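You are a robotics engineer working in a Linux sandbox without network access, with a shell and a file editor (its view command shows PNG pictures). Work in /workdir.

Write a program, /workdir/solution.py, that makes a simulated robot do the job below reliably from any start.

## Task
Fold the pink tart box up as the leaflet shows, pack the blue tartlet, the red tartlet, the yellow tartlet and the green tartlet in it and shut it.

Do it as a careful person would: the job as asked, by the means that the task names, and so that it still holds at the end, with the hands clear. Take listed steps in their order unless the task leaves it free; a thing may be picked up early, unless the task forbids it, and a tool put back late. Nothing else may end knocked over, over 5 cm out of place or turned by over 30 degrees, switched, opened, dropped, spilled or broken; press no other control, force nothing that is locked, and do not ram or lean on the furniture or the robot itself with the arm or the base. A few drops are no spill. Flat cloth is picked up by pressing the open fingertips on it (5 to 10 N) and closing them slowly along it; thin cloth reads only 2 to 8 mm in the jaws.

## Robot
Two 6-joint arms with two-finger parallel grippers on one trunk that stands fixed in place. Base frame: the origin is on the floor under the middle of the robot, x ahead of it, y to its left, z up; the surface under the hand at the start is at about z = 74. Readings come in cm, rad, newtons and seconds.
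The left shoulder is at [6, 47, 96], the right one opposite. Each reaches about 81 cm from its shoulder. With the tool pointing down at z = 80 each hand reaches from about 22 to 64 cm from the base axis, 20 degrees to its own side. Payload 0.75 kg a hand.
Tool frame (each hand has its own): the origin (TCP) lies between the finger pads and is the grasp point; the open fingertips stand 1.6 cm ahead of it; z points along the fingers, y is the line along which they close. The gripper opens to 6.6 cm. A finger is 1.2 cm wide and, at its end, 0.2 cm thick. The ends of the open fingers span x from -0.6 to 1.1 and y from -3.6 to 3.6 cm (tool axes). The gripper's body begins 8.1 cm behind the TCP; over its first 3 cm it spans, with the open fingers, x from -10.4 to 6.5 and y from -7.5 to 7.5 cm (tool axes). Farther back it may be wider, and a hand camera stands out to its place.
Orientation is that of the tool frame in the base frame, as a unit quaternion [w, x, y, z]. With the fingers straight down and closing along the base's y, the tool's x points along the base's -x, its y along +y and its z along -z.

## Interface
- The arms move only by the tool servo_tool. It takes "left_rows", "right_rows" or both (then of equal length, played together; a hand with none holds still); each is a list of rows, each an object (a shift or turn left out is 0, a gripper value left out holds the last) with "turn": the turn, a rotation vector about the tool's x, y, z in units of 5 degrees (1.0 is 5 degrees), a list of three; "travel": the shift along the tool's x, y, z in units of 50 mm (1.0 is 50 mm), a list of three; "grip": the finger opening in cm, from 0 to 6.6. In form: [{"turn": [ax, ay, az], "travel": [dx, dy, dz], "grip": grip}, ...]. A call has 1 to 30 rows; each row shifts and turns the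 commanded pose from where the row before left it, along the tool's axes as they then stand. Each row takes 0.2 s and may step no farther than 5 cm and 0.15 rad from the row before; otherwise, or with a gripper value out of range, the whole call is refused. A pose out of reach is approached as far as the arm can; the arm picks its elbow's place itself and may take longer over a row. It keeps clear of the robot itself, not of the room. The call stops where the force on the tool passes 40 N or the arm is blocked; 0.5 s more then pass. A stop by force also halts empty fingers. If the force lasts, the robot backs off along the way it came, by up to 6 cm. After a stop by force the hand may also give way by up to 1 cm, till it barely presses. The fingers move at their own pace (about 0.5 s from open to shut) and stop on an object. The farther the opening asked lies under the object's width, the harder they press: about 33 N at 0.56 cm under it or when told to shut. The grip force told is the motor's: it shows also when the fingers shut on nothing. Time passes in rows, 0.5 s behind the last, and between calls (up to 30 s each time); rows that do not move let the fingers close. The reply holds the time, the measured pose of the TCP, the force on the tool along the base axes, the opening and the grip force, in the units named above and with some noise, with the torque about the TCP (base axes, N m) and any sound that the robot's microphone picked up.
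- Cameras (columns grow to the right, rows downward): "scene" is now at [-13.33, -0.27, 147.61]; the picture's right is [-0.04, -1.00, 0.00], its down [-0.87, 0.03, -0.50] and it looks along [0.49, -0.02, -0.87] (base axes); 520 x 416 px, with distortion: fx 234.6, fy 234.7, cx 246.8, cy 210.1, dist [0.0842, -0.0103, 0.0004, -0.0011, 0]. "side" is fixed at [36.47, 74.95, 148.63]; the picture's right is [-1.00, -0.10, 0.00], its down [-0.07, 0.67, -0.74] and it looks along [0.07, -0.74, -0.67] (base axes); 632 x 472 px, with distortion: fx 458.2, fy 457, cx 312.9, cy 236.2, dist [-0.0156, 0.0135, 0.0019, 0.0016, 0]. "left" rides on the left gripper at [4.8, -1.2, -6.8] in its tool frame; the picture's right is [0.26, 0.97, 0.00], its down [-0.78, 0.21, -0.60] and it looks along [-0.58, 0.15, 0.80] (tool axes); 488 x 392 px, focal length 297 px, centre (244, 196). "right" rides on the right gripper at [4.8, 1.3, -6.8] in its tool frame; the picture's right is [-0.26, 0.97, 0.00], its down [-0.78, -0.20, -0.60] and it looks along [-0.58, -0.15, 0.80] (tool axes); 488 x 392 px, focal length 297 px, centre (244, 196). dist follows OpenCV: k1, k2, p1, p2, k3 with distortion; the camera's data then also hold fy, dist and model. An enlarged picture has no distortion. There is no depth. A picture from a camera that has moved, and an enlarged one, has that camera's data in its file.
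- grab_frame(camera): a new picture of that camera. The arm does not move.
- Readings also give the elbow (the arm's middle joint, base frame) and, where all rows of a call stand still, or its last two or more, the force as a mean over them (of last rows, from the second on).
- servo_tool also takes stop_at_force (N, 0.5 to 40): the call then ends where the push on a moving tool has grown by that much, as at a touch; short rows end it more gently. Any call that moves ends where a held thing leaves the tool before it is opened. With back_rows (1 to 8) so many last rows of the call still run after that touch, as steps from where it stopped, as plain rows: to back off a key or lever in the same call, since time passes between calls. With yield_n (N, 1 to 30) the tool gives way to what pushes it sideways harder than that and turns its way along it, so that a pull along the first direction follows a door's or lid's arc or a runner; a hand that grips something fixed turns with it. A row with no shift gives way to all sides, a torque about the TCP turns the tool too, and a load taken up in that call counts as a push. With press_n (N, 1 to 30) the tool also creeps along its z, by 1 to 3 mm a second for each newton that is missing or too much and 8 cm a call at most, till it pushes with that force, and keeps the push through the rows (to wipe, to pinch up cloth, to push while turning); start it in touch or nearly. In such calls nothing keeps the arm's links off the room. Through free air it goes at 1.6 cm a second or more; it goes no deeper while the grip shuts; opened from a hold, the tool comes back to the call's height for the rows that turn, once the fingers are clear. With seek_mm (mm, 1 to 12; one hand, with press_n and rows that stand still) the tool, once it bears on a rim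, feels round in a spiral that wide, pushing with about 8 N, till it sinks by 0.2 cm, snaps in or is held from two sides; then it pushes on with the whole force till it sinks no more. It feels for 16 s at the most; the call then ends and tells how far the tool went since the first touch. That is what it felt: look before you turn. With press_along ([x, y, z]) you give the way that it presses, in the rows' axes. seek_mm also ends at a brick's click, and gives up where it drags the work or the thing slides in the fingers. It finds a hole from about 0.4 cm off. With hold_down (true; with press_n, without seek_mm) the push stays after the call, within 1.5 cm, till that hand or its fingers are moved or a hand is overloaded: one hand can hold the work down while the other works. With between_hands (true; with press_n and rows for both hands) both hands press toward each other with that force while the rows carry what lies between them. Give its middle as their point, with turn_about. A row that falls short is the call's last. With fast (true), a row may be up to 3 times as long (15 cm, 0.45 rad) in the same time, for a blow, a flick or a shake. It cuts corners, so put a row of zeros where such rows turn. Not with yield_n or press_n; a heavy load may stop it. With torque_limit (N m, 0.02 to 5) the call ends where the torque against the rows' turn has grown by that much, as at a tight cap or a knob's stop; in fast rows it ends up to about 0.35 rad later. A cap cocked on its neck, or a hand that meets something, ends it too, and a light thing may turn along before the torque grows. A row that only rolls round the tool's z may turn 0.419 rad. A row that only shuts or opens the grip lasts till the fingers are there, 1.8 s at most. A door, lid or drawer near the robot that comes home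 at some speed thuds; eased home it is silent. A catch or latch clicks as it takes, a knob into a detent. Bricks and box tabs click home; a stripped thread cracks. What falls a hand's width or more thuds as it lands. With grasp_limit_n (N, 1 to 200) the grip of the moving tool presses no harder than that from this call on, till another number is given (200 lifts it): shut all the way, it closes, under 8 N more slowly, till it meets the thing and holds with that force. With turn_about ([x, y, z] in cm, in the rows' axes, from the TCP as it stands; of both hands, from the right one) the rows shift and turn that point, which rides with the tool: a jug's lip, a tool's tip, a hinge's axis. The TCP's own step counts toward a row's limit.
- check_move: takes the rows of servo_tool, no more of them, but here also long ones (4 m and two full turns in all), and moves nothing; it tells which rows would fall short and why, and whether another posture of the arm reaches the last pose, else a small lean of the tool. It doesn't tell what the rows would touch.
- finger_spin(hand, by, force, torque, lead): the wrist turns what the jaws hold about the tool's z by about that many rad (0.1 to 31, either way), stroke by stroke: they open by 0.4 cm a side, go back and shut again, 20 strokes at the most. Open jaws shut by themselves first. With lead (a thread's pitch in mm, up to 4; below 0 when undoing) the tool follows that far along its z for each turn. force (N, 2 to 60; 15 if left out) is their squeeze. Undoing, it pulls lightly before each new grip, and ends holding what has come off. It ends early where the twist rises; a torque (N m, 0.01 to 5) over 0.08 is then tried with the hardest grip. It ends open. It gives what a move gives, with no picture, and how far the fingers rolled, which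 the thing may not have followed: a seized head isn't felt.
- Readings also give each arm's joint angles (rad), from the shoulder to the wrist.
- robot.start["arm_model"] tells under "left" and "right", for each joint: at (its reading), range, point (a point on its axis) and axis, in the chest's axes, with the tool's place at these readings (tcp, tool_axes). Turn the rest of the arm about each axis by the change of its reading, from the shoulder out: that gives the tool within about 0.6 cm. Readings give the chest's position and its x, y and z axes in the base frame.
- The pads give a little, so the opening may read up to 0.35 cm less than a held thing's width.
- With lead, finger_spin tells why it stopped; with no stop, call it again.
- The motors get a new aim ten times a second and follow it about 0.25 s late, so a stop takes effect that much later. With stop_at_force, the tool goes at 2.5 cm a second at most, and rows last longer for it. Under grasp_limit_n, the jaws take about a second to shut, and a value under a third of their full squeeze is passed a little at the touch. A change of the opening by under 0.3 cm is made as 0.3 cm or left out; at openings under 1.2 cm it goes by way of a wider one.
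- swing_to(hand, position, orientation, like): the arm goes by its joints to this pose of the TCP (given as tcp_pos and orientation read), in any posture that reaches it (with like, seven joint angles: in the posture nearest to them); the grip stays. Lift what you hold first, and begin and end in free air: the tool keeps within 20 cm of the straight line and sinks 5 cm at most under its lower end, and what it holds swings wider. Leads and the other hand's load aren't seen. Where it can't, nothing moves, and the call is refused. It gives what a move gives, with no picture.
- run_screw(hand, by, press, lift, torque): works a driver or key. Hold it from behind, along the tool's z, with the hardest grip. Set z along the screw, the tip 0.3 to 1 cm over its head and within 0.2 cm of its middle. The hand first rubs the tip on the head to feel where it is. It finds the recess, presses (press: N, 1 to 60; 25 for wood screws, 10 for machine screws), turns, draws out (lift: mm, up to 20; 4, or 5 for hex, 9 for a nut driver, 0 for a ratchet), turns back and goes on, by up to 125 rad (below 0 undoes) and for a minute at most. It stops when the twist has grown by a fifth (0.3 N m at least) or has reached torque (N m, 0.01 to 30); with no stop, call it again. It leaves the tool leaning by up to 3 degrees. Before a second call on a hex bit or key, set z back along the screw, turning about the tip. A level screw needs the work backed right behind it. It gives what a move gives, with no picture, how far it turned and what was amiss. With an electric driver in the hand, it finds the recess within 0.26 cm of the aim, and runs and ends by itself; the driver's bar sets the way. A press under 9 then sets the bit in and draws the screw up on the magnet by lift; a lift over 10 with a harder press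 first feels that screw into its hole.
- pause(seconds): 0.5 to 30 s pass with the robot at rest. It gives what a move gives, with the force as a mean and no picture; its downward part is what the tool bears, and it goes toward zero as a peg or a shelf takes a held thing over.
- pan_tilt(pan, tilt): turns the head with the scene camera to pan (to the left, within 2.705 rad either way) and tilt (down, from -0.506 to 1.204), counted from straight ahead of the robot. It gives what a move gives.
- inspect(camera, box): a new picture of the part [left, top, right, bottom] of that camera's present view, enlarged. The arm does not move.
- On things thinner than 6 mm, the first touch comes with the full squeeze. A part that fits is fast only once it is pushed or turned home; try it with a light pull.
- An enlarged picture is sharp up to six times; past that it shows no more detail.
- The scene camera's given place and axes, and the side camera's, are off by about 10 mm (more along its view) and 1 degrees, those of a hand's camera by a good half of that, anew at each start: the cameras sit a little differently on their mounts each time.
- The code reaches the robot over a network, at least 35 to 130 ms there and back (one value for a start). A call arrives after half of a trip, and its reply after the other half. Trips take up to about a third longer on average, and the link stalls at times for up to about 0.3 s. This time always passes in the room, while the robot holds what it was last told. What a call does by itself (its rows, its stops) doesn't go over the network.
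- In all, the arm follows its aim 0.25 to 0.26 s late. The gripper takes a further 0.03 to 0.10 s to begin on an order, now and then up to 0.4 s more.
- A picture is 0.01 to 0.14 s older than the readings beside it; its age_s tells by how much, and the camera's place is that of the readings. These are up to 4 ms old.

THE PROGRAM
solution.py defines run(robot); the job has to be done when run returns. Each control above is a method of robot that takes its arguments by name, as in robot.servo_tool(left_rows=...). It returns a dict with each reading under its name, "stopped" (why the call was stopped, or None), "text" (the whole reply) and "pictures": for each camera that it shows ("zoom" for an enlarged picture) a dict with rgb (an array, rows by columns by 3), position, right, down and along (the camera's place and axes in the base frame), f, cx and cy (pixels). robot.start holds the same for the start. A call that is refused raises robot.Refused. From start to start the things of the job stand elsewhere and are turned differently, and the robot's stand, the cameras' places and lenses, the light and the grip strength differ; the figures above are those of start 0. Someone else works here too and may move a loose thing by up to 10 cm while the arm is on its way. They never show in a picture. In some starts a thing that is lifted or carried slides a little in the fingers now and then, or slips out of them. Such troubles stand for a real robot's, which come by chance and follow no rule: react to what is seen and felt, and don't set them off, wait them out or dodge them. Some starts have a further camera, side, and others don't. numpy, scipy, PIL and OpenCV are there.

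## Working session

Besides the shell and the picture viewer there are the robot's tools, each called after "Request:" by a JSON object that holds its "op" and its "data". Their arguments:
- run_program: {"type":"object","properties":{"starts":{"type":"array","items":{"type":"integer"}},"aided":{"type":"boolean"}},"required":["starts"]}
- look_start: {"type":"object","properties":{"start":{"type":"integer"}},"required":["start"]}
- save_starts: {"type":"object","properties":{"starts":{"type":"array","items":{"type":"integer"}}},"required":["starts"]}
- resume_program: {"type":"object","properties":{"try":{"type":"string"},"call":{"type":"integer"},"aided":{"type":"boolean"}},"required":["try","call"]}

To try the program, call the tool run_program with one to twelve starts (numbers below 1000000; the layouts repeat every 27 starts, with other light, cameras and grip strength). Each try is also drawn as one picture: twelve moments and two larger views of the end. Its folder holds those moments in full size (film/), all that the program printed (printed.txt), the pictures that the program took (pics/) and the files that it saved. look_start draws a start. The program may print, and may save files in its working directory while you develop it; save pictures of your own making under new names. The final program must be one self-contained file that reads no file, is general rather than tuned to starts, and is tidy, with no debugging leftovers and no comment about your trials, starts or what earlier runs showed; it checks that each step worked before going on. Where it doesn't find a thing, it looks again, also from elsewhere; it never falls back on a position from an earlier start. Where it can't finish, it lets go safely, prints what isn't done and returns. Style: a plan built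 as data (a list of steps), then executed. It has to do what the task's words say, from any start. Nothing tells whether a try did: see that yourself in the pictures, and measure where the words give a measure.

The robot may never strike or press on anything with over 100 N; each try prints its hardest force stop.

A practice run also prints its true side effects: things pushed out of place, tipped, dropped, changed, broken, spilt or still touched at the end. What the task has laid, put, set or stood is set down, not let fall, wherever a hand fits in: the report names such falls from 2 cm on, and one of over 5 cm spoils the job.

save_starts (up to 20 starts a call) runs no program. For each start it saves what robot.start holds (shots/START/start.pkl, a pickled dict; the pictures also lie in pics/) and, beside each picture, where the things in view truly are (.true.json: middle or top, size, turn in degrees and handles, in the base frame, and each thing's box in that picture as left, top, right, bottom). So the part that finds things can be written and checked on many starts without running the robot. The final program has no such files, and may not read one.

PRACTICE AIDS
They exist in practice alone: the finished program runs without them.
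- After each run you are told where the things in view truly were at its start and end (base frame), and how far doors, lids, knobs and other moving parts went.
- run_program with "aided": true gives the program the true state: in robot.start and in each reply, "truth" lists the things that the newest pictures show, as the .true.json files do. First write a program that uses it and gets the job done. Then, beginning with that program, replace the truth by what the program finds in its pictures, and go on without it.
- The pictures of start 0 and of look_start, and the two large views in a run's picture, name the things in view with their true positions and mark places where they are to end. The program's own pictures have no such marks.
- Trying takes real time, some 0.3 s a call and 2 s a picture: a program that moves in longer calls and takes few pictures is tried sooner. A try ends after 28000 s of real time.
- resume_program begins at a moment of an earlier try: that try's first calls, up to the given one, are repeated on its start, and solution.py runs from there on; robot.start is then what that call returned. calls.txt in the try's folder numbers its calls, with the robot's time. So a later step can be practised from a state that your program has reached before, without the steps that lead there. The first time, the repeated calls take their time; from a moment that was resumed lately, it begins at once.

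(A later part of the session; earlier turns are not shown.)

```bash
cd /workdir; cat dev/moves.py
```

```text
from functools import partial
X, Y = np.eye(3)[:2]
MID = CARD / 2
HALF_TIP = 0.45
STAND = (17.5, 86.0)


def stance(toward_x=0.0, toward_y=0.0, roll=0.0):
    """A tool that points down, rolled (0: closing along y), its wrist then leant toward y and toward x; in degrees."""
    a, b, c = np.radians([toward_x, toward_y, roll])
    return ry(a) @ rx(-b) @ rz(c) @ ry(np.pi)


def arc(out, angle):
    """The direction of a panel that lay along out and is raised by angle (degrees)."""
    return out * np.cos(np.radians(angle)) + UP * np.sin(np.radians(angle))


def hand_balls(arm, q, grip):
    """Middles and radii of balls that enclose a hand and its forearm."""
    elbow, wrist, T = arm.kin.chain(q + arm.offset)
    balls = ([(0, y, -8.4, 2.2) for y in (-6, -3, 0, 3, 6)] + [(x, 0, -12.6, 3.1) for x in (-10.5, -7, -3.5)]
             + [(5, -1.2 * SIDE[arm.hand], -8, 1.9), (0, 0, -12, 4), (0, 0, -17, 4.2)]
             + [(0, s * (grip / 2 + y), z, r) for s in (-1, 1) for y, z, r in ((1.6, -5, 2.2), (0.8, -1.8, 1.4))])
    balls = np.array(balls, float)
    fore = wrist + np.linspace(0, 1, 7)[:, None] * (elbow - wrist)
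    return np.r_[apply(T, balls[:, :3]), fore], np.r_[balls[:, 3], np.full(7, 4.2)]


class Bench:
    """Moves given in the box's frame: y to the lid, x away from the robot, mirrored where the lid lies to the right."""

    def __init__(self, rig, B):
        self.rig = rig
        self.mirror = np.diag([1.0, np.sign(B[0, 0]), 1.0, 1.0])
        self.front, self.back = ("right", "left") if B[0, 0] > 0 else ("left", "right")
        self.B = B @ np.diag([np.sign(B[0, 0]), 1.0, 1.0, 1.0])

    def goal(self, R, point, grip=0.0, finger=None, push=(0, 0, 0), corner=-UP):
        """The tool turned as R with a fingertip's corner at point; finger and corner are the ways in which they lie."""
        y = 0.0 if finger is None else np.sign(R[:, 1] @ finger) * grip / 2
        tip = np.array([HALF_TIP * np.clip(R[:, 0] @ corner * 5, -1, 1), y, TIP])
        goal = Goal(self.B @ frame(R, point - R @ tip) @ self.mirror, grip, self.B[:3, :3] @ push)
        goal.tip = self.mirror[:3, :3] @ tip
        return goal

    def leeway(self, hand, goals):
        """How well a path keeps off joint limits, the table, the robot's stand and the other hand; 1 or more is good."""
        arm, other = self.rig.arm[hand], self.rig.arm["left" if hand == "right" else "right"]
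        there, size = hand_balls(other, other.aim, other.grip)
        worst = []
        for goal in goals:
            q = arm.solve(goal.at)
            if q is None:
                return -9.0
            here, radii = hand_balls(arm, q, goal.grip)
            worst.append([(q[4] - 0.1) / 0.25, (q[2] - 0.4) / 0.45, (3.0 - abs(q[3])) / 0.2, (3.0 - abs(q[5])) / 0.15,
                          (np.linalg.norm(here[:, None] - there, axis=2) - radii[:, None] - size).min() / 1.5,
                          ((here[:11, 2] - radii[:11]).min() - TABLE) / 2.5,
                          (np.maximum(here[:, 0] - STAND[0], here[:, 2] - STAND[1]) - radii).min() / 0.5])
        self.why = np.min(worst, 0).round(1)
        return np.min(worst)

    def choose(self, hand, path, options):
        """The first of some options whose path has enough leeway, else the one with the most."""
        scores = [min(self.leeway(hand, path(option)), 1.0) for option in options]
        best = options[int(np.argmax(scores))]
        self.leeway(hand, path(best)); note(self, "choose %s %s" % (best, self.why))
        if max(scores) < 0:
            raise Failed(f"the {hand} hand has no room")
        return best

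    def where(self, hand, goal):
        """Where the point that a goal places truly is."""
        return apply(inv(self.B) @ self.rig.arm[hand].pose(), goal.tip)

    def run(self, hand, goals, speed=2.0, rows=1, **options):
        if not self.rig.run([{hand: goal, "rows": rows} for goal in goals], speed, **options):
            raise Failed(f"the {hand} hand was stopped")

    def rise(self, hand, height=14.0, grip=None):
        arm = self.rig.arm[hand]
        T = arm.goal()
        self.run(hand, [Goal(shifted(T, UP * max(TABLE + height - T[2, 3], 0)), grip)], 3.0)

    def park(self, hand):
        self.rise(hand)
        s = SIDE[hand]
        self.rig.move(3.5, True, **{hand: Goal(frame(stance(-10, 10 * s, -45 * s), [32, 30 * s, TABLE + 22]))})

    def hover(self, hand, goal, gap=1.0, height=12.0, settle=True):
        """Comes down from above to rest a gap over a goal."""
        T = goal.at
        if not self.rig.move(3.5, True, **{hand: Goal(shifted(T, UP * max(TABLE + height - T[2, 3], gap)), goal.grip)}):
            raise Failed(f"the {hand} hand was stopped")
        self.run(hand, [Goal(shifted(T, UP * gap))])
        if settle:
            self.rig.settle(hand)

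    def plant(self, hand, goal, force):
        self.run(hand, [goal, Goal(push=-UP * force)], rows=3)

    def hold(self, hand, R, x, y, force=14.0):
        goal = self.goal(R, [x, y, CARD])
        self.hover(hand, goal)
        self.plant(hand, goal, force)

    def insist(self, hand, goal, normal, times=4, wait=1.5):
        """Changes the push along a normal until the fingertip rests at its goal."""
        arm, n = self.rig.arm[hand], self.B[:3, :3] @ normal
        for _ in range(times):
            self.rig.take(self.rig.robot.pause(seconds=wait))
            miss = (apply(goal.at, goal.tip) - apply(arm.pose(), goal.tip)) @ n
            give = ((arm.kin.jacobian(arm.q)[:3].T @ n) ** 2 / arm.STIFF).sum() / 100
            note(self, "insist %.2f %.1f" % (miss, arm.push @ n), hand, goal)
            if abs(miss) > 0.08:
                self.run(hand, [Goal(push=arm.push + n * np.clip(miss / give, -3, 3))], rows=2)

    def wait(self, seconds):
        self.rig.take(self.rig.robot.pause(seconds=seconds))

    def prying(self, how, hinge, out, width, angle, shut=0.0, push=(0, 0, 0)):
        """The hand astride a flat panel, rocked by an angle over the fingertip at the hinge."""
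        R = rot(np.cross(out, UP) * np.radians(angle - 3)) @ stance(*how)
        return self.goal(R, hinge - out * 0.25 + UP * MID, width + 0.85 - shut, -out, push)

    def pry(self, hand, how, hinge, out, width, angle=36):
        """Lifts a flat panel's edge: pinches it between hinge and edge, and rocks the hand over the inner fingertip."""
        at, arm = partial(self.prying, how, hinge, out, width), self.rig.arm[hand]

        def squeeze(a):
            goal = at(a, 0.35, -UP * 11)
            goal.grip = width - 1.8
            return goal
        for attempt in range(4):
            self.hover(hand, at(0))
            self.plant(hand, at(0), 11)
            note(self, "planted", hand, at(0))
            self.run(hand, [squeeze(a) for a in np.arange(0, 4.5, 0.8)], rows=2, grasp_limit_n=6)
            g = lambda a: at(a, width + 0.85 - arm.width)
            note(self, "pinched", hand, g(5))
            if arm.width > width - 1.2:
                self.run(hand, [squeeze(a) for a in range(6, angle + 1, 2)])
                self.wait(3)
                note(self, "pried", hand, g(angle))
            held = arm.width > width - 1.4
            self.run(hand, [at(angle if held else 5, 0, -UP * 3), at(2)], rows=3, grasp_limit_n=200)
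            if held:
                return
            self.rise(hand)
            self.locate()
        raise Failed("a panel's edge could not be lifted")

    def sweeping(self, how, hinge, out, width, angle, force=0.0):
        """The outer fingertip behind a panel that is raised by an angle."""
        along, normal = arc(out, angle), arc(out, angle + 90)
        if angle < 90:
            point = hinge + along * (width - min((90 - angle) / 45, 1)) - UP * 1.3 + out * MID
        else:
            point = hinge + along * (width - 1.3) - normal * MID
        point[2] = max(point[2], 0.4)
        return self.goal(stance(*how), point, width + 0.7, out, normal * force * min(angle / 90, 1))

    def crease(self, hand, stances, hinge, out, width, angle, force):
        """Pries a flat panel up, takes it round its hinge, and holds it overbent till the crease has set."""
        self.locate()
        hinge = np.array([*hinge, MID])
        how = self.choose(hand, lambda how: [self.prying(how, hinge, out, width, a) for a in (0, 18, 36)]
                          + [self.sweeping(how, hinge, out, width, a) for a in (45, 90, angle)], stances)
        self.pry(hand, how, hinge, out, width)
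        at = partial(self.sweeping, how, hinge, out, width, force=force)
        self.run(hand, [at(15)], 0.5)
        self.run(hand, [at(a) for a in np.arange(21, 90, 7.0)])
        note(self, "up", hand, at(84))
        self.run(hand, [at(a) for a in np.linspace(90, angle, 9)])
        self.insist(hand, at(angle), arc(out, angle + 90))
        note(self, "set", hand, at(angle), shot=1)
        self.run(hand, [at(a, force=0) for a in np.linspace(angle, 100, 5)] + [self.goal(stance(*how), hinge + out * 1.5 + UP * (width - 0.5), width + 0.7, out)])
        self.rise(hand)
        note(self, "free")

    def tuck(self, hand, stances, s, e, angle=150):
        """Turns an ear in with the outer finger, then pinches it against its side till the crease has set."""
        self.locate()
        root, outward = np.array([s * 8.16, e * 7.82, 1.8]), s * X

        def along(a):
            return e * Y * np.cos(np.radians(a)) - outward * np.sin(np.radians(a))

        def turn(how, a, gap=0.0):
            return self.goal(stance(*how), root + along(a) * 4.3 - along(a + 90) * (MID + gap), min(OPEN, 3.0 - min(a, 0) / 12), outward, along(a + 90) * max(a, 0) / 90, -e * Y)

        def pinch(how, a, gap=0.0):
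            point = root + along(a) * 4.3 - along(a + 90) * (MID + gap)
            grip = min(OPEN, (root - point) @ outward + MID + max(135 - a, 0) / 25)
            return self.goal(stance(*how), point, grip, -outward, corner=-e * Y)
        how = self.choose(hand, lambda how: [turn(how, -45, 1.6), turn(how, 95), pinch(how, 28, 1.2), pinch(how, 90), pinch(how, angle)], stances)
        self.hover(hand, turn(how, -45, 1.6), 0.0, settle=False)
        self.run(hand, [turn(how, -30, 1.0), turn(how, -15, 0.4)] + [turn(how, a) for a in range(0, 101, 10)], 0.9)
        self.wait(3)
        note(self, "turned", hand, turn(how, 100), shot=1)
        self.run(hand, [turn(how, a) for a in range(80, 39, -20)] + [turn(how, 35, 0.5)])
        self.rise(hand, 9.5)
        self.hover(hand, pinch(how, 28, 1.2), 0.0, 9.5)
        note(self, "again", hand, pinch(how, 28, 1.2))
        self.run(hand, [pinch(how, a) for a in np.linspace(45, angle, 15)])
        self.wait(9)
        note(self, "nipped", hand, pinch(how, angle), shot=1)
        self.run(hand, [pinch(how, a) for a in np.linspace(angle, 90, 5)] + [pinch(how, 85, 1.0)])
        self.rise(hand)
        note(self, "free")

    @staticmethod
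    def chain(wall, bend, reach):
        """A point of the inner wall, with the front wall raised by one angle and the inner wall bent from it by another."""
        return np.array([0, -8.16, MID]) + arc(-Y, wall) * 5.7 + arc(-Y, wall + np.interp(bend, [0, 110, 180], [0, 18, 75])) * 0.67 + arc(-Y, wall + bend) * reach

    def through(self, at, *keys, n=4):
        return [at(*v) for a, b in zip(keys, keys[1:]) for v in np.linspace(a, b, n + 1)[1:]]

    def raise_front(self, hand, stances):
        """Takes the inner wall by its faces, stands the front wall up by it, and holds it till the crease has set."""
        self.locate()
        hinge = np.array([0, -14.53, MID])
        how = self.choose(hand, lambda how: [self.prying(how, hinge, -Y, 5.34, a) for a in (0, 18, 36)], stances)
        self.pry(hand, how, hinge, -Y, 5.34)

        def lift(wall, bend, lap, grip):
            point = self.chain(wall, bend, 5.34 - min((90 - wall - bend) / 45, 1)) - UP * lap - Y * MID
            point[2] = max(point[2], 0.4)
            return self.goal(stance(*how), point, grip, -Y)

        def carry(wall, bend, grip, force):
            return self.goal(stance(how[0], wall + bend - 90, how[2]), self.chain(wall, bend, 2.9), grip, push=Y * force)
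        self.run(hand, [lift(0, 15, 1.3, 6.0)], 0.5)
        self.run(hand, self.through(lift, (0, 15, 1.3, 6.0), (0, 35, 1.3, 5.0), (3, 60, 1.6, 3.5), (10, 80, 2.4, 1.6), n=5), 0.6)
        note(self, "lifted", hand, lift(10, 80, 2.4, 1.6), shot=1, az=180, el=10)
        self.run(hand, [carry(10, 80, 0, 1)], rows=4)
        note(self, "taken", hand, carry(10, 80, 0, 1), shot=1, az=180, el=10)
        self.run(hand, self.through(carry, (10, 80, 0, 1), (50, 42, 0, 2), (86, 10, 0, 2), n=7))
        self.wait(8)
        note(self, "up", hand, carry(86, 10, 0, 2), shot=2, az=180, el=10)
        self.run(hand, self.through(carry, (86, 10, 0, 2), (55, 22, 0, 0), (55, 22, 3, 0)))
        self.run(hand, [Goal(self.rig.arm[hand].goal() @ frame(p=[0, 0, -4.5]))])
        note(self, "free", shot=1, az=180, el=10)

    def roll(self, hand, holder, rolls):
        """Curls the inner wall over the ears with one finger while the other backs the front wall, and pinches it home."""
        self.locate()

        def at(roll, wall, bend, lean, slack):
            point = self.chain(wall, bend, 3.7) - arc(-Y, wall + bend + 90) * (MID + 0.2 * (wall + bend < 150))
            grip = min(OPEN, max(point[1] + 8.16 + MID, 0.95) / np.cos(np.radians(lean)) + slack)
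            return self.goal(stance(0, -lean, roll), point, grip, Y, arc(-Y, wall + bend + 90) * min(bend, 100, 200 - bend) / 40)
        keys = [(28, 10, 35, 4), (51, 12, 35, 4), (72, 28, 35, 4), (86, 48, 35, 3), (90, 85, 32, 0.8), (90, 125, 24, 0.6)]
        at = partial(at, self.choose(hand, lambda roll: [at(roll, *key) for key in keys], rolls))
        first = at(*keys[0])
        self.run(hand, [Goal(shifted(first.at, UP * 6 - self.B[:3, 1] * 1), first.grip), first])
        note(self, "behind", hand, first, shot=1, az=180, el=10)
        self.run(hand, self.through(at, *keys[:4]), 0.8)
        note(self, "wall", hand, at(*keys[3]), shot=1, az=180, el=10)
        self.run(hand, self.through(at, *keys[3:5], n=6), 0.8)
        note(self, "level", hand, at(*keys[4]), shot=2, az=180, el=10)
        self.run(hand, self.through(at, *keys[4:], n=6), 0.8)
        note(self, "over", hand, at(*keys[5]), shot=2, az=180, el=10)
        self.park(holder)
        self.run(hand, self.through(at, keys[5], (90, 150, 8, 0.6), (90, 165, 0, 0.3)), rows=2)
        note(self, "down", hand, at(90, 165, 0, 0.3))
        nip = lambda z, grip, force: self.goal(stance(0, 0, at.args[0]), [0, -7.82, z], grip, push=-UP * force)
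        self.run(hand, [nip(2.1, 0, 8)], rows=10)
        for _ in range(3):
            note(self, "nip", hand, nip(2.1, 0, 4))
            self.wait(3)
        note(self, "nip", hand, nip(2.1, 0, 4), shot=2, az=180, el=10)
        self.run(hand, [nip(2.1, 0, 22)], rows=5)
        note(self, "push", hand, nip(2.1, 0, 4))

    def slide(self, hand, way):
        """Drags the box by the hand that holds it down."""
        arm, way = self.rig.arm[hand], np.array(way, float)
        self.run(hand, [Goal(push=-UP * 7), Goal(shifted(arm.goal(), way), push=unit(way) * 3 - UP * 7), Goal(push=-UP * 7), Goal(push=arm.push)], 0.5, 3)
```

```bash
cd /workdir; cat dev/calib.py dev/dbg.py dev/e9.py dev/e10.py dev/peek.py
```

```text
from scipy.ndimage import map_coordinates
from scipy.optimize import least_squares


def camera_frame(picture):
    u, _, v = np.linalg.svd(np.c_[picture["right"], picture["down"], picture["along"]])
    return frame(u @ v, picture["position"])


def project(picture, T, points):
    """Pixels and depths of points, T taking them into the camera's frame."""
    P = apply(T, points)
    z = np.maximum(P[..., 2], 1e-3)
    return np.stack([P[..., 0] / z * picture["f"] + picture["cx"], P[..., 1] / z * picture["f"] + picture["cy"]], -1), P[..., 2]


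def pinkness(rgb):
    f = cv2.GaussianBlur(rgb.astype("f4"), (0, 0), 0.8)
    return (f[..., 0] + f[..., 2]) / 2 - f[..., 1], f.max(-1)


def along_outline(polygon, step=0.5):
    points, normals = [], []
    for a, b in zip(polygon, np.roll(polygon, -1, 0)):
        length = np.linalg.norm(b - a)
        if length >= 0.8:
            n = int(length / step)
            points += list(a + ((np.arange(n) + 0.5) / n)[:, None] * (b - a))
            normals += [np.array([b[1] - a[1], a[0] - b[0]]) / length] * n
    return np.array(points), np.array(normals)


RIM, RIM_OUT = (np.c_[v, np.full(len(v), z)] for v, z in zip(along_outline(OUTLINE), (CARD, 0)))


def match_rim(picture, T, radius):
    """Points of the flat blank's rim, the pixels where they are seen, and the edge normals there."""
    if "pink" not in picture:
        picture["pink"], bright = pinkness(picture["rgb"])
        picture["dark"] = cv2.dilate(cv2.erode((bright < 55).astype("u1"), np.ones((5, 5))), np.ones((11, 11)))
    uv, depth = project(picture, T, RIM)
    n = project(picture, T, RIM + 0.01 * np.cross(UP, RIM_OUT))[0] - uv
    n = np.c_[n[:, 1], -n[:, 0]] / (np.linalg.norm(n, axis=1)[:, None] + 1e-12)
    n *= np.sign(((project(picture, T, RIM + 0.01 * RIM_OUT)[0] - uv) * n).sum(1))[:, None]
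    t = np.arange(-radius - 2, radius + 2.1, 0.5)
    S = uv[:, None] + t[None, :, None] * n[:, None]
    value = map_coordinates(picture["pink"], [S[..., 1], S[..., 0]], order=1, cval=np.nan)
    dark = map_coordinates(picture["dark"], [S[..., 1], S[..., 0]], order=0, cval=1)
    drop, t = value[:, :-8] - value[:, 8:], t[4:-4]
    drop[(dark[:, :-8] > 0) | (dark[:, 8:] > 0) | np.isnan(drop)] = 0
    drop *= np.exp(-0.5 * (t / radius / 1.2) ** 2)
    k = drop.argmax(1)
    ok = (drop.max(1) > 10) & (depth > 3) & (k > 0) & (k < len(t) - 1)
    w = np.maximum(drop - 0.6 * drop.max(1)[:, None], 0) * (np.abs(np.arange(len(t)) - k[:, None]) < 6)
    seen = uv + ((w * t).sum(1) / (w.sum(1) + 1e-9))[:, None] * n
    return RIM[ok], seen[ok], n[ok]


def rim_error(picture, T, match):
    return ((project(picture, T, match[0])[0] - match[1]) * match[2]).sum(1)


def fit_rim(picture, T, radii=(40, 25, 12, 6, 3)):
    """The blank's frame in the camera's, refined from T, with its match and the count of points that agree."""
    x = np.zeros(6)
    for radius in radii:
        match = match_rim(picture, delta(x) @ T, radius)
        if len(match[0]) < 20:
            return T, match, 0
        x = least_squares(lambda x: np.r_[rim_error(picture, delta(x) @ T, match), x / [2, 2, 2, .1, .1, .1] * radius / 6], x,
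                          loss="cauchy", f_scale=max(0.7, radius / 5), x_scale=[1, 1, 1, .03, .03, .03]).x
    T = delta(x) @ T
    return T, match, int((np.abs(rim_error(picture, T, match)) < 0.7).sum())


def flat_frame(x, y, yaw):
    return frame(rz(yaw), [x, y, TABLE])


def hand_picture(rig, hand):
    arm = rig.arm[hand]
    picture = dict(rig.robot.grab_frame(camera=hand)["pictures"][hand], hand=hand)
    if not hasattr(arm, "camera"):
        arm.camera = inv(read_pose(rig.robot.start, hand)) @ camera_frame(rig.robot.start["pictures"][hand])
    q = arm.kin.ik(camera_frame(picture) @ inv(arm.camera), arm.q)
    picture["q"] = q if q is not None and np.abs(q - arm.q).max() < 0.02 else arm.q
    return picture


def hand_camera(rig, picture):
    arm = rig.arm[picture["hand"]]
    return arm.kin.fk(picture["q"] + arm.offset) @ arm.camera @ arm.mount


def adjust(rig, views, box):
    """Joint offsets, camera mounts and the blank's place that explain all hand views at once."""
    spread = np.r_[np.radians([1.2, 0.5, 0.5, 2.5, 2.5, 2.5]), 0.5, 0.5, 0.8, 0.007, 0.007, 0.007]
    spread = np.r_[spread, spread, 1.5, 1.5, 0.03]

    def use(x):
        for arm, part in zip(rig.arm.values(), (x[:12], x[12:24])):
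            arm.offset, arm.mount = part[:6], delta(part[6:])
        return flat_frame(*(np.array(box) + x[24:]))

    def errors(x):
        B = use(x * spread)
        return np.concatenate([rim_error(p, inv(hand_camera(rig, p)) @ B, match) / 2 for p, match in views] + [x])
    fit = least_squares(errors, np.zeros(27), loss="soft_l1")
    return use(fit.x * spread), 2 * np.median(np.abs(fit.fun[:-27]))


def aim_tool(point, azimuth, tilt, roll=0.0, tip=(0, 0, TIP)):
    """The tool leaning by tilt from straight down toward azimuth, with its point tip at point."""
    R = rz(azimuth) @ ry(np.pi - tilt) @ rz(roll)
    return frame(R, np.asarray(point, float) - R @ tip)


def calibrate(rig, box):
    B, views = flat_frame(*box), []
    middle = apply(B, [0, 7, 0])
    for turn, tilt, roll, distance in ((0, 0.0, 0, 20), (-0.2, 0.5, 0.9, 17), (0.2, 0.3, -0.7, 17), (0, 0.15, 1.5, 15), (0, 0.15, -1.3, 15)):
        stage = {}
        for hand, arm in rig.arm.items():
            for back in np.arange(0, 20, 2.0):
                d = middle - arm.kin.shoulder
                azimuth = np.arctan2(d[1], d[0]) + turn * SIDE[hand]
                T = aim_tool([0, 0, 0], azimuth, tilt, roll * SIDE[hand])
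                look = unit(T[:3, :3] @ [-0.4, 0, 0.9])
                T = shifted(T, middle - look * distance - back * unit(d * [1, 1, 0]))
                T[2, 3] = max(T[2, 3], TABLE + 11)
                T[0, 3] = np.clip(T[0, 3], 20, 48)
                T[1, 3] = SIDE[hand] * max(SIDE[hand] * (T[1, 3] - middle[1]), 13) + middle[1]
                q = arm.solve(T)
                if q is not None and q[2] > 0.6 and q[4] > 0.3:
                    stage[hand] = Goal(q, OPEN)
                    break
        if not stage:
            continue
        rig.move(speed=3.0, **stage)
        for hand in stage:
            picture = hand_picture(rig, hand)
            _, match, good = fit_rim(picture, inv(hand_camera(rig, picture)) @ B)
            if good > 50 and good > 0.75 * len(match[0]):
                views.append((picture, match))
        B, miss = adjust(rig, views, box)
    return B
import pickle,os,sys
np.set_printoptions(precision=2,suppress=True,linewidth=200)
def truth_of(r): return {t['name'].replace('pink tart box ','').replace('pink tart ',''):t for t in r.get('truth',[])}
def true_box(r):
    th=truth_of(r); b=th['box']; return (b['centre'][0],b['centre'][1],np.radians(b['yaw']))
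def short(n): return ''.join(w[0] for w in n.split()) if n not in('lid','box') else n
def state(r):
    th=truth_of(r); b=th.get('box',{})
    return '%s %s t%s | '%(b.get('centre'),b.get('yaw'),b.get('tilt'))+' '.join('%s=%.0f'%(short(k),t['now']) for k,t in sorted(th.items()) if 'now' in t and abs(t['now'])>.5)
def zoom(robot,P,half,cam='scene',p=None):
    p=p or robot.start['pictures'].get(cam) or CAMS[cam]
    u,v=project(p,inv(camera_frame(p)),np.array(P,float))[0]; half=half*p['f']/np.linalg.norm(np.array(P)-p['position'])
    H,W=p['rgb'].shape[:2] if 'rgb' in p else p['shape']
    return robot.inspect(camera=cam,box=[int(max(0,u-half*1.25)),int(max(0,v-half)),int(min(W,u+half*1.25)),int(min(H,v+half))])
def sound(r): return ' '.join(l for l in r['text'].split('\n') if any(w in l.lower() for w in('click','thud','sound','heard','crack')))
KNOWN=('stops so far','time_s','left_','right_','chest','head pan','left joints allow','right joints allow')
def log(*a):
    with open('log.txt','a') as f: print(*a,file=f)
class Spy:
    def __init__(s,robot,n=0): s._r=robot; s.start=robot.start; s.Refused=robot.Refused; s.log=[]; s.n=n; s.last=robot.start
    def __getattr__(s,name):
        def f(**kw):
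            r=getattr(s._r,name)(**kw); s.n+=1
            odd=[l for l in r.get('text','').split('\n') if l and not l.startswith(KNOWN)]
            if odd and name not in('inspect','grab_frame'): log('   #%d'%s.n,name,str(odd)[:230])
            s.log.append((name,kw,{k:v for k,v in r.items() if k!='pictures'})); s.last=r
            return r
        return f
    def save(s): pickle.dump(s.log,open('spy.pkl','wb'))
import io
class Pk(pickle.Pickler):
    def persistent_id(s,o):
        if isinstance(o,Spy): return 'robot'
        if isinstance(o,type) and globals().get(o.__name__) is o and o.__module__==__name__: return o.__name__
def snapshot(rig,**more):
    robot=rig.robot; Pk(open('state_%d.pkl'%robot.n,'wb')).dump((robot.n,robot.start,rig,more)); log('snapshot',robot.n)
def restore(robot,path):
    spy=Spy(robot); u=type('U',(pickle.Unpickler,),dict(persistent_load=lambda s,i:spy if i=='robot' else globals()[i]))(open('/workdir/runs/'+path,'rb'))
    spy.n,spy.start,rig,more=u.load(); return rig,more
LOCAL='LOCAL' in os.environ; MUTE=os.environ.get('MUTE','').split(',')
def note(b,tag,hand=None,goal=None,shot=0,**view):
    rig=b.rig; robot=rig.robot; s=''
    if LOCAL and shot: robot._r.shot(tag,**view)
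    if not LOCAL and shot>1: zoom(robot,apply(b.B,view.get('at',[0,0,3])),view.get('half',15),view.get('cam','side'))
    if tag.split()[0] in MUTE: return
    if goal is not None:
        p=b.where(hand,goal); e=p-apply(inv(b.B)@goal.at,goal.tip)
        s='at %.1f,%.1f,%.2f e %.1f,%.1f,%.1f g%.2f/%.0f'%(*p,*e,rig.arm[hand].width,rig.reply[hand+'_gripper_force'])
    th=truth_of(rig.reply); x=th.get('box'); pose='' if not x else '%.1f,%.1f,%.0f'%(*x['centre'][:2],x['yaw'])+(' t%d'%x['tilt'] if x['tilt'] else '')
    ang={short(k):round(t['now']) for k,t in sorted(th.items()) if 'now' in t}; ang['box']=pose; old=getattr(b,'_ang',{}); b._ang=dict(old,**ang)
    log('#%d'%robot.n,tag,s,'|',' '.join('%s=%s'%kv for kv in ang.items() if kv[1]!=old.get(kv[0],0)),'| '+robot._r.contacts() if LOCAL else '')
def true_frame(rig): return flat_frame(*true_box(rig.reply))
def stages(robot,plan,real,first,last):
    """runs plan [(name,fn(b))] from stage first to stage last, from a snapshot"""
    names=[n for n,_ in plan]
    if LOCAL:
        first,last=os.environ.get('FROM',names[0]),os.environ.get('TO',names[-1]); i=names.index(first)
        if i: rig,m=restore(robot,'../snap/%s.pkl'%names[i-1]); robot.load(m['sim'])
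        else: rig=Rig(Spy(robot)); m=dict(B=true_frame(rig))
    else: rig,m=restore(robot,real)
    B=m['B'].copy(); B[:3,0]=np.cross(B[:3,1],B[:3,2]); b=Bench(rig,B); b.__dict__.update(m.get('mem',{}))
    for name,fn in plan[names.index(first):names.index(last)+1]:
        try: fn(b)
        except Failed as e: log('FAILED',name,e); note(b,name,shot=2); return
        note(b,'== '+name,shot=2); mem={k:v for k,v in b.__dict__.items() if k not in('rig','B','mirror','front','back')}
        if LOCAL: os.makedirs('/workdir/snap',exist_ok=True); Pk(open('/workdir/snap/%s.pkl'%name,'wb')).dump((rig.robot.n,rig.robot.start,rig,dict(B=b.B,sim=robot.dump(),mem=mem)))
        else: snapshot(rig,B=b.B,mem=mem)
def locate(b):
    if not LOCAL: b.rig.reply=dict(b.rig.reply,truth=zoom(b.rig.robot,apply(b.B,[0,5,3]),24,'side')['truth'])
    th=truth_of(b.rig.reply); x,y,a=true_box(b.rig.reply)
    if 'pivot' in th.get('lid flap',{}) and th['lid flap']['pivot'][2]<74.5: p=th['lid flap']['pivot']; a=np.arctan2(p[1]-y,p[0]-x)-np.pi/2
    b.B=flat_frame(x+(0 if LOCAL else .86),y,a)@np.diag([b.mirror[1,1],1,1,1])
Bench.locate=locate
def centre(b,hand):
    b.locate(); d=39.8-b.B[0,3]
    if abs(d)>.7: b.slide(hand,[d,0,0])
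lean=lambda e,ys:[(0,e*y,e*90) for y in ys]
def held(b): b.park(b.front); b.park(b.back); b.locate(); b.hold(b.back,stance(0,36,-90),0,5.5,14); centre(b,b.back)
def sides(b):
    for s in(1,-1): centre(b,b.back); b.crease(b.front,lean(-1,(12,20,5,25,0)),(s*8.16,-3.5),s*X,5.71,155,4.0)
def fears(b):
    for s in(1,-1): centre(b,b.back); b.tuck(b.front,lean(-1,(24,20)),s,-1,153)
def bears(b):
    b.park(b.front); b.park(b.back); b.locate(); b.hold(b.front,stance(0,-20,-90),0,-1.5)
    for s in(1,-1): centre(b,b.front); b.tuck(b.back,lean(1,(24,20)),s,1,152)
def hold2(b): b.locate(); b.park(b.back); b.park(b.front); b.hold(b.back,stance(0,22,90),0,2)
def front(b): b.raise_front(b.front,[(x,0,0) for x in(0,-10,10)])
def roll(b): b.roll(b.front,b.back,[0,180])
PLAN=[(f.__name__,f) for f in(held,sides,fears,bears,hold2,front,roll)]
def run(robot): stages(robot,PLAN,'034_start25/state_29.pkl','sides','roll')
import itertools
def test(b):
    b.locate(); p=[-6.0,-7.7,6.35]
    opts=list(itertools.product((-10,-20,-30,-40),(10,20,30,40),(0,90,-90,180,45,-45,135,-135)))
    path=lambda how:[b.goal(stance(*how),np.array(p)+UP*z) for z in(0,3)]
    sc=sorted(((round(b.leeway(b.back,path(o)),2),o,b.why) for o in opts),key=lambda t:-t[0])
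    for s in sc[:5]: log(s)
    how=sc[0][1]; g=path(how)[0]
    b.run(b.front,[Goal(push=-UP*3)],rows=3)
    T=g.at@frame(p=[0,0,-9]); b.rig.move(3.5,True,**{b.back:Goal(shifted(T,UP*2),0)}); b.run(b.back,[Goal(shifted(g.at,UP*1))]); b.rig.settle(b.back)
    note(b,'hover',b.back,g,shot=2)
    for f in(6,12,18,24):
        b.run(b.back,[g,Goal(push=-UP*f)] if f==6 else [Goal(push=-UP*f)],rows=3); b.wait(2); note(b,'press %d'%f,b.back,g)
    for w in(0.62,0.9,1.3):
        b.run(b.front,[Goal(grip=w)],rows=4); b.wait(2); note(b,'grip %.1f'%w,b.back,g)
    note(b,'end',b.back,g,shot=2)
def run(robot): stages(robot,[('test',test)],'037_start25/state_207.pkl','test','test')
import os,pickle,runpy,sys,numpy as np
g=runpy.run_path('/workdir/solution.py'); G=g['restore'].__globals__; G.update(g); globals().update(g)
class R: start={}; Refused=Exception
def state_of(p): return restore(R,p)
if __name__=='__main__':
  for p in sys.argv[1:]:
    rig,m=restore(R,p); print(p)
    for h,a in rig.arm.items(): print('  ',h,'pos',a.pose()[:3,3],'aim',a.goal()[:3,3],'cmd-read',a.command[:3,3]-a.kin.fk(a.q)[:3,3],'push',a.push,'read force',a.force)
```

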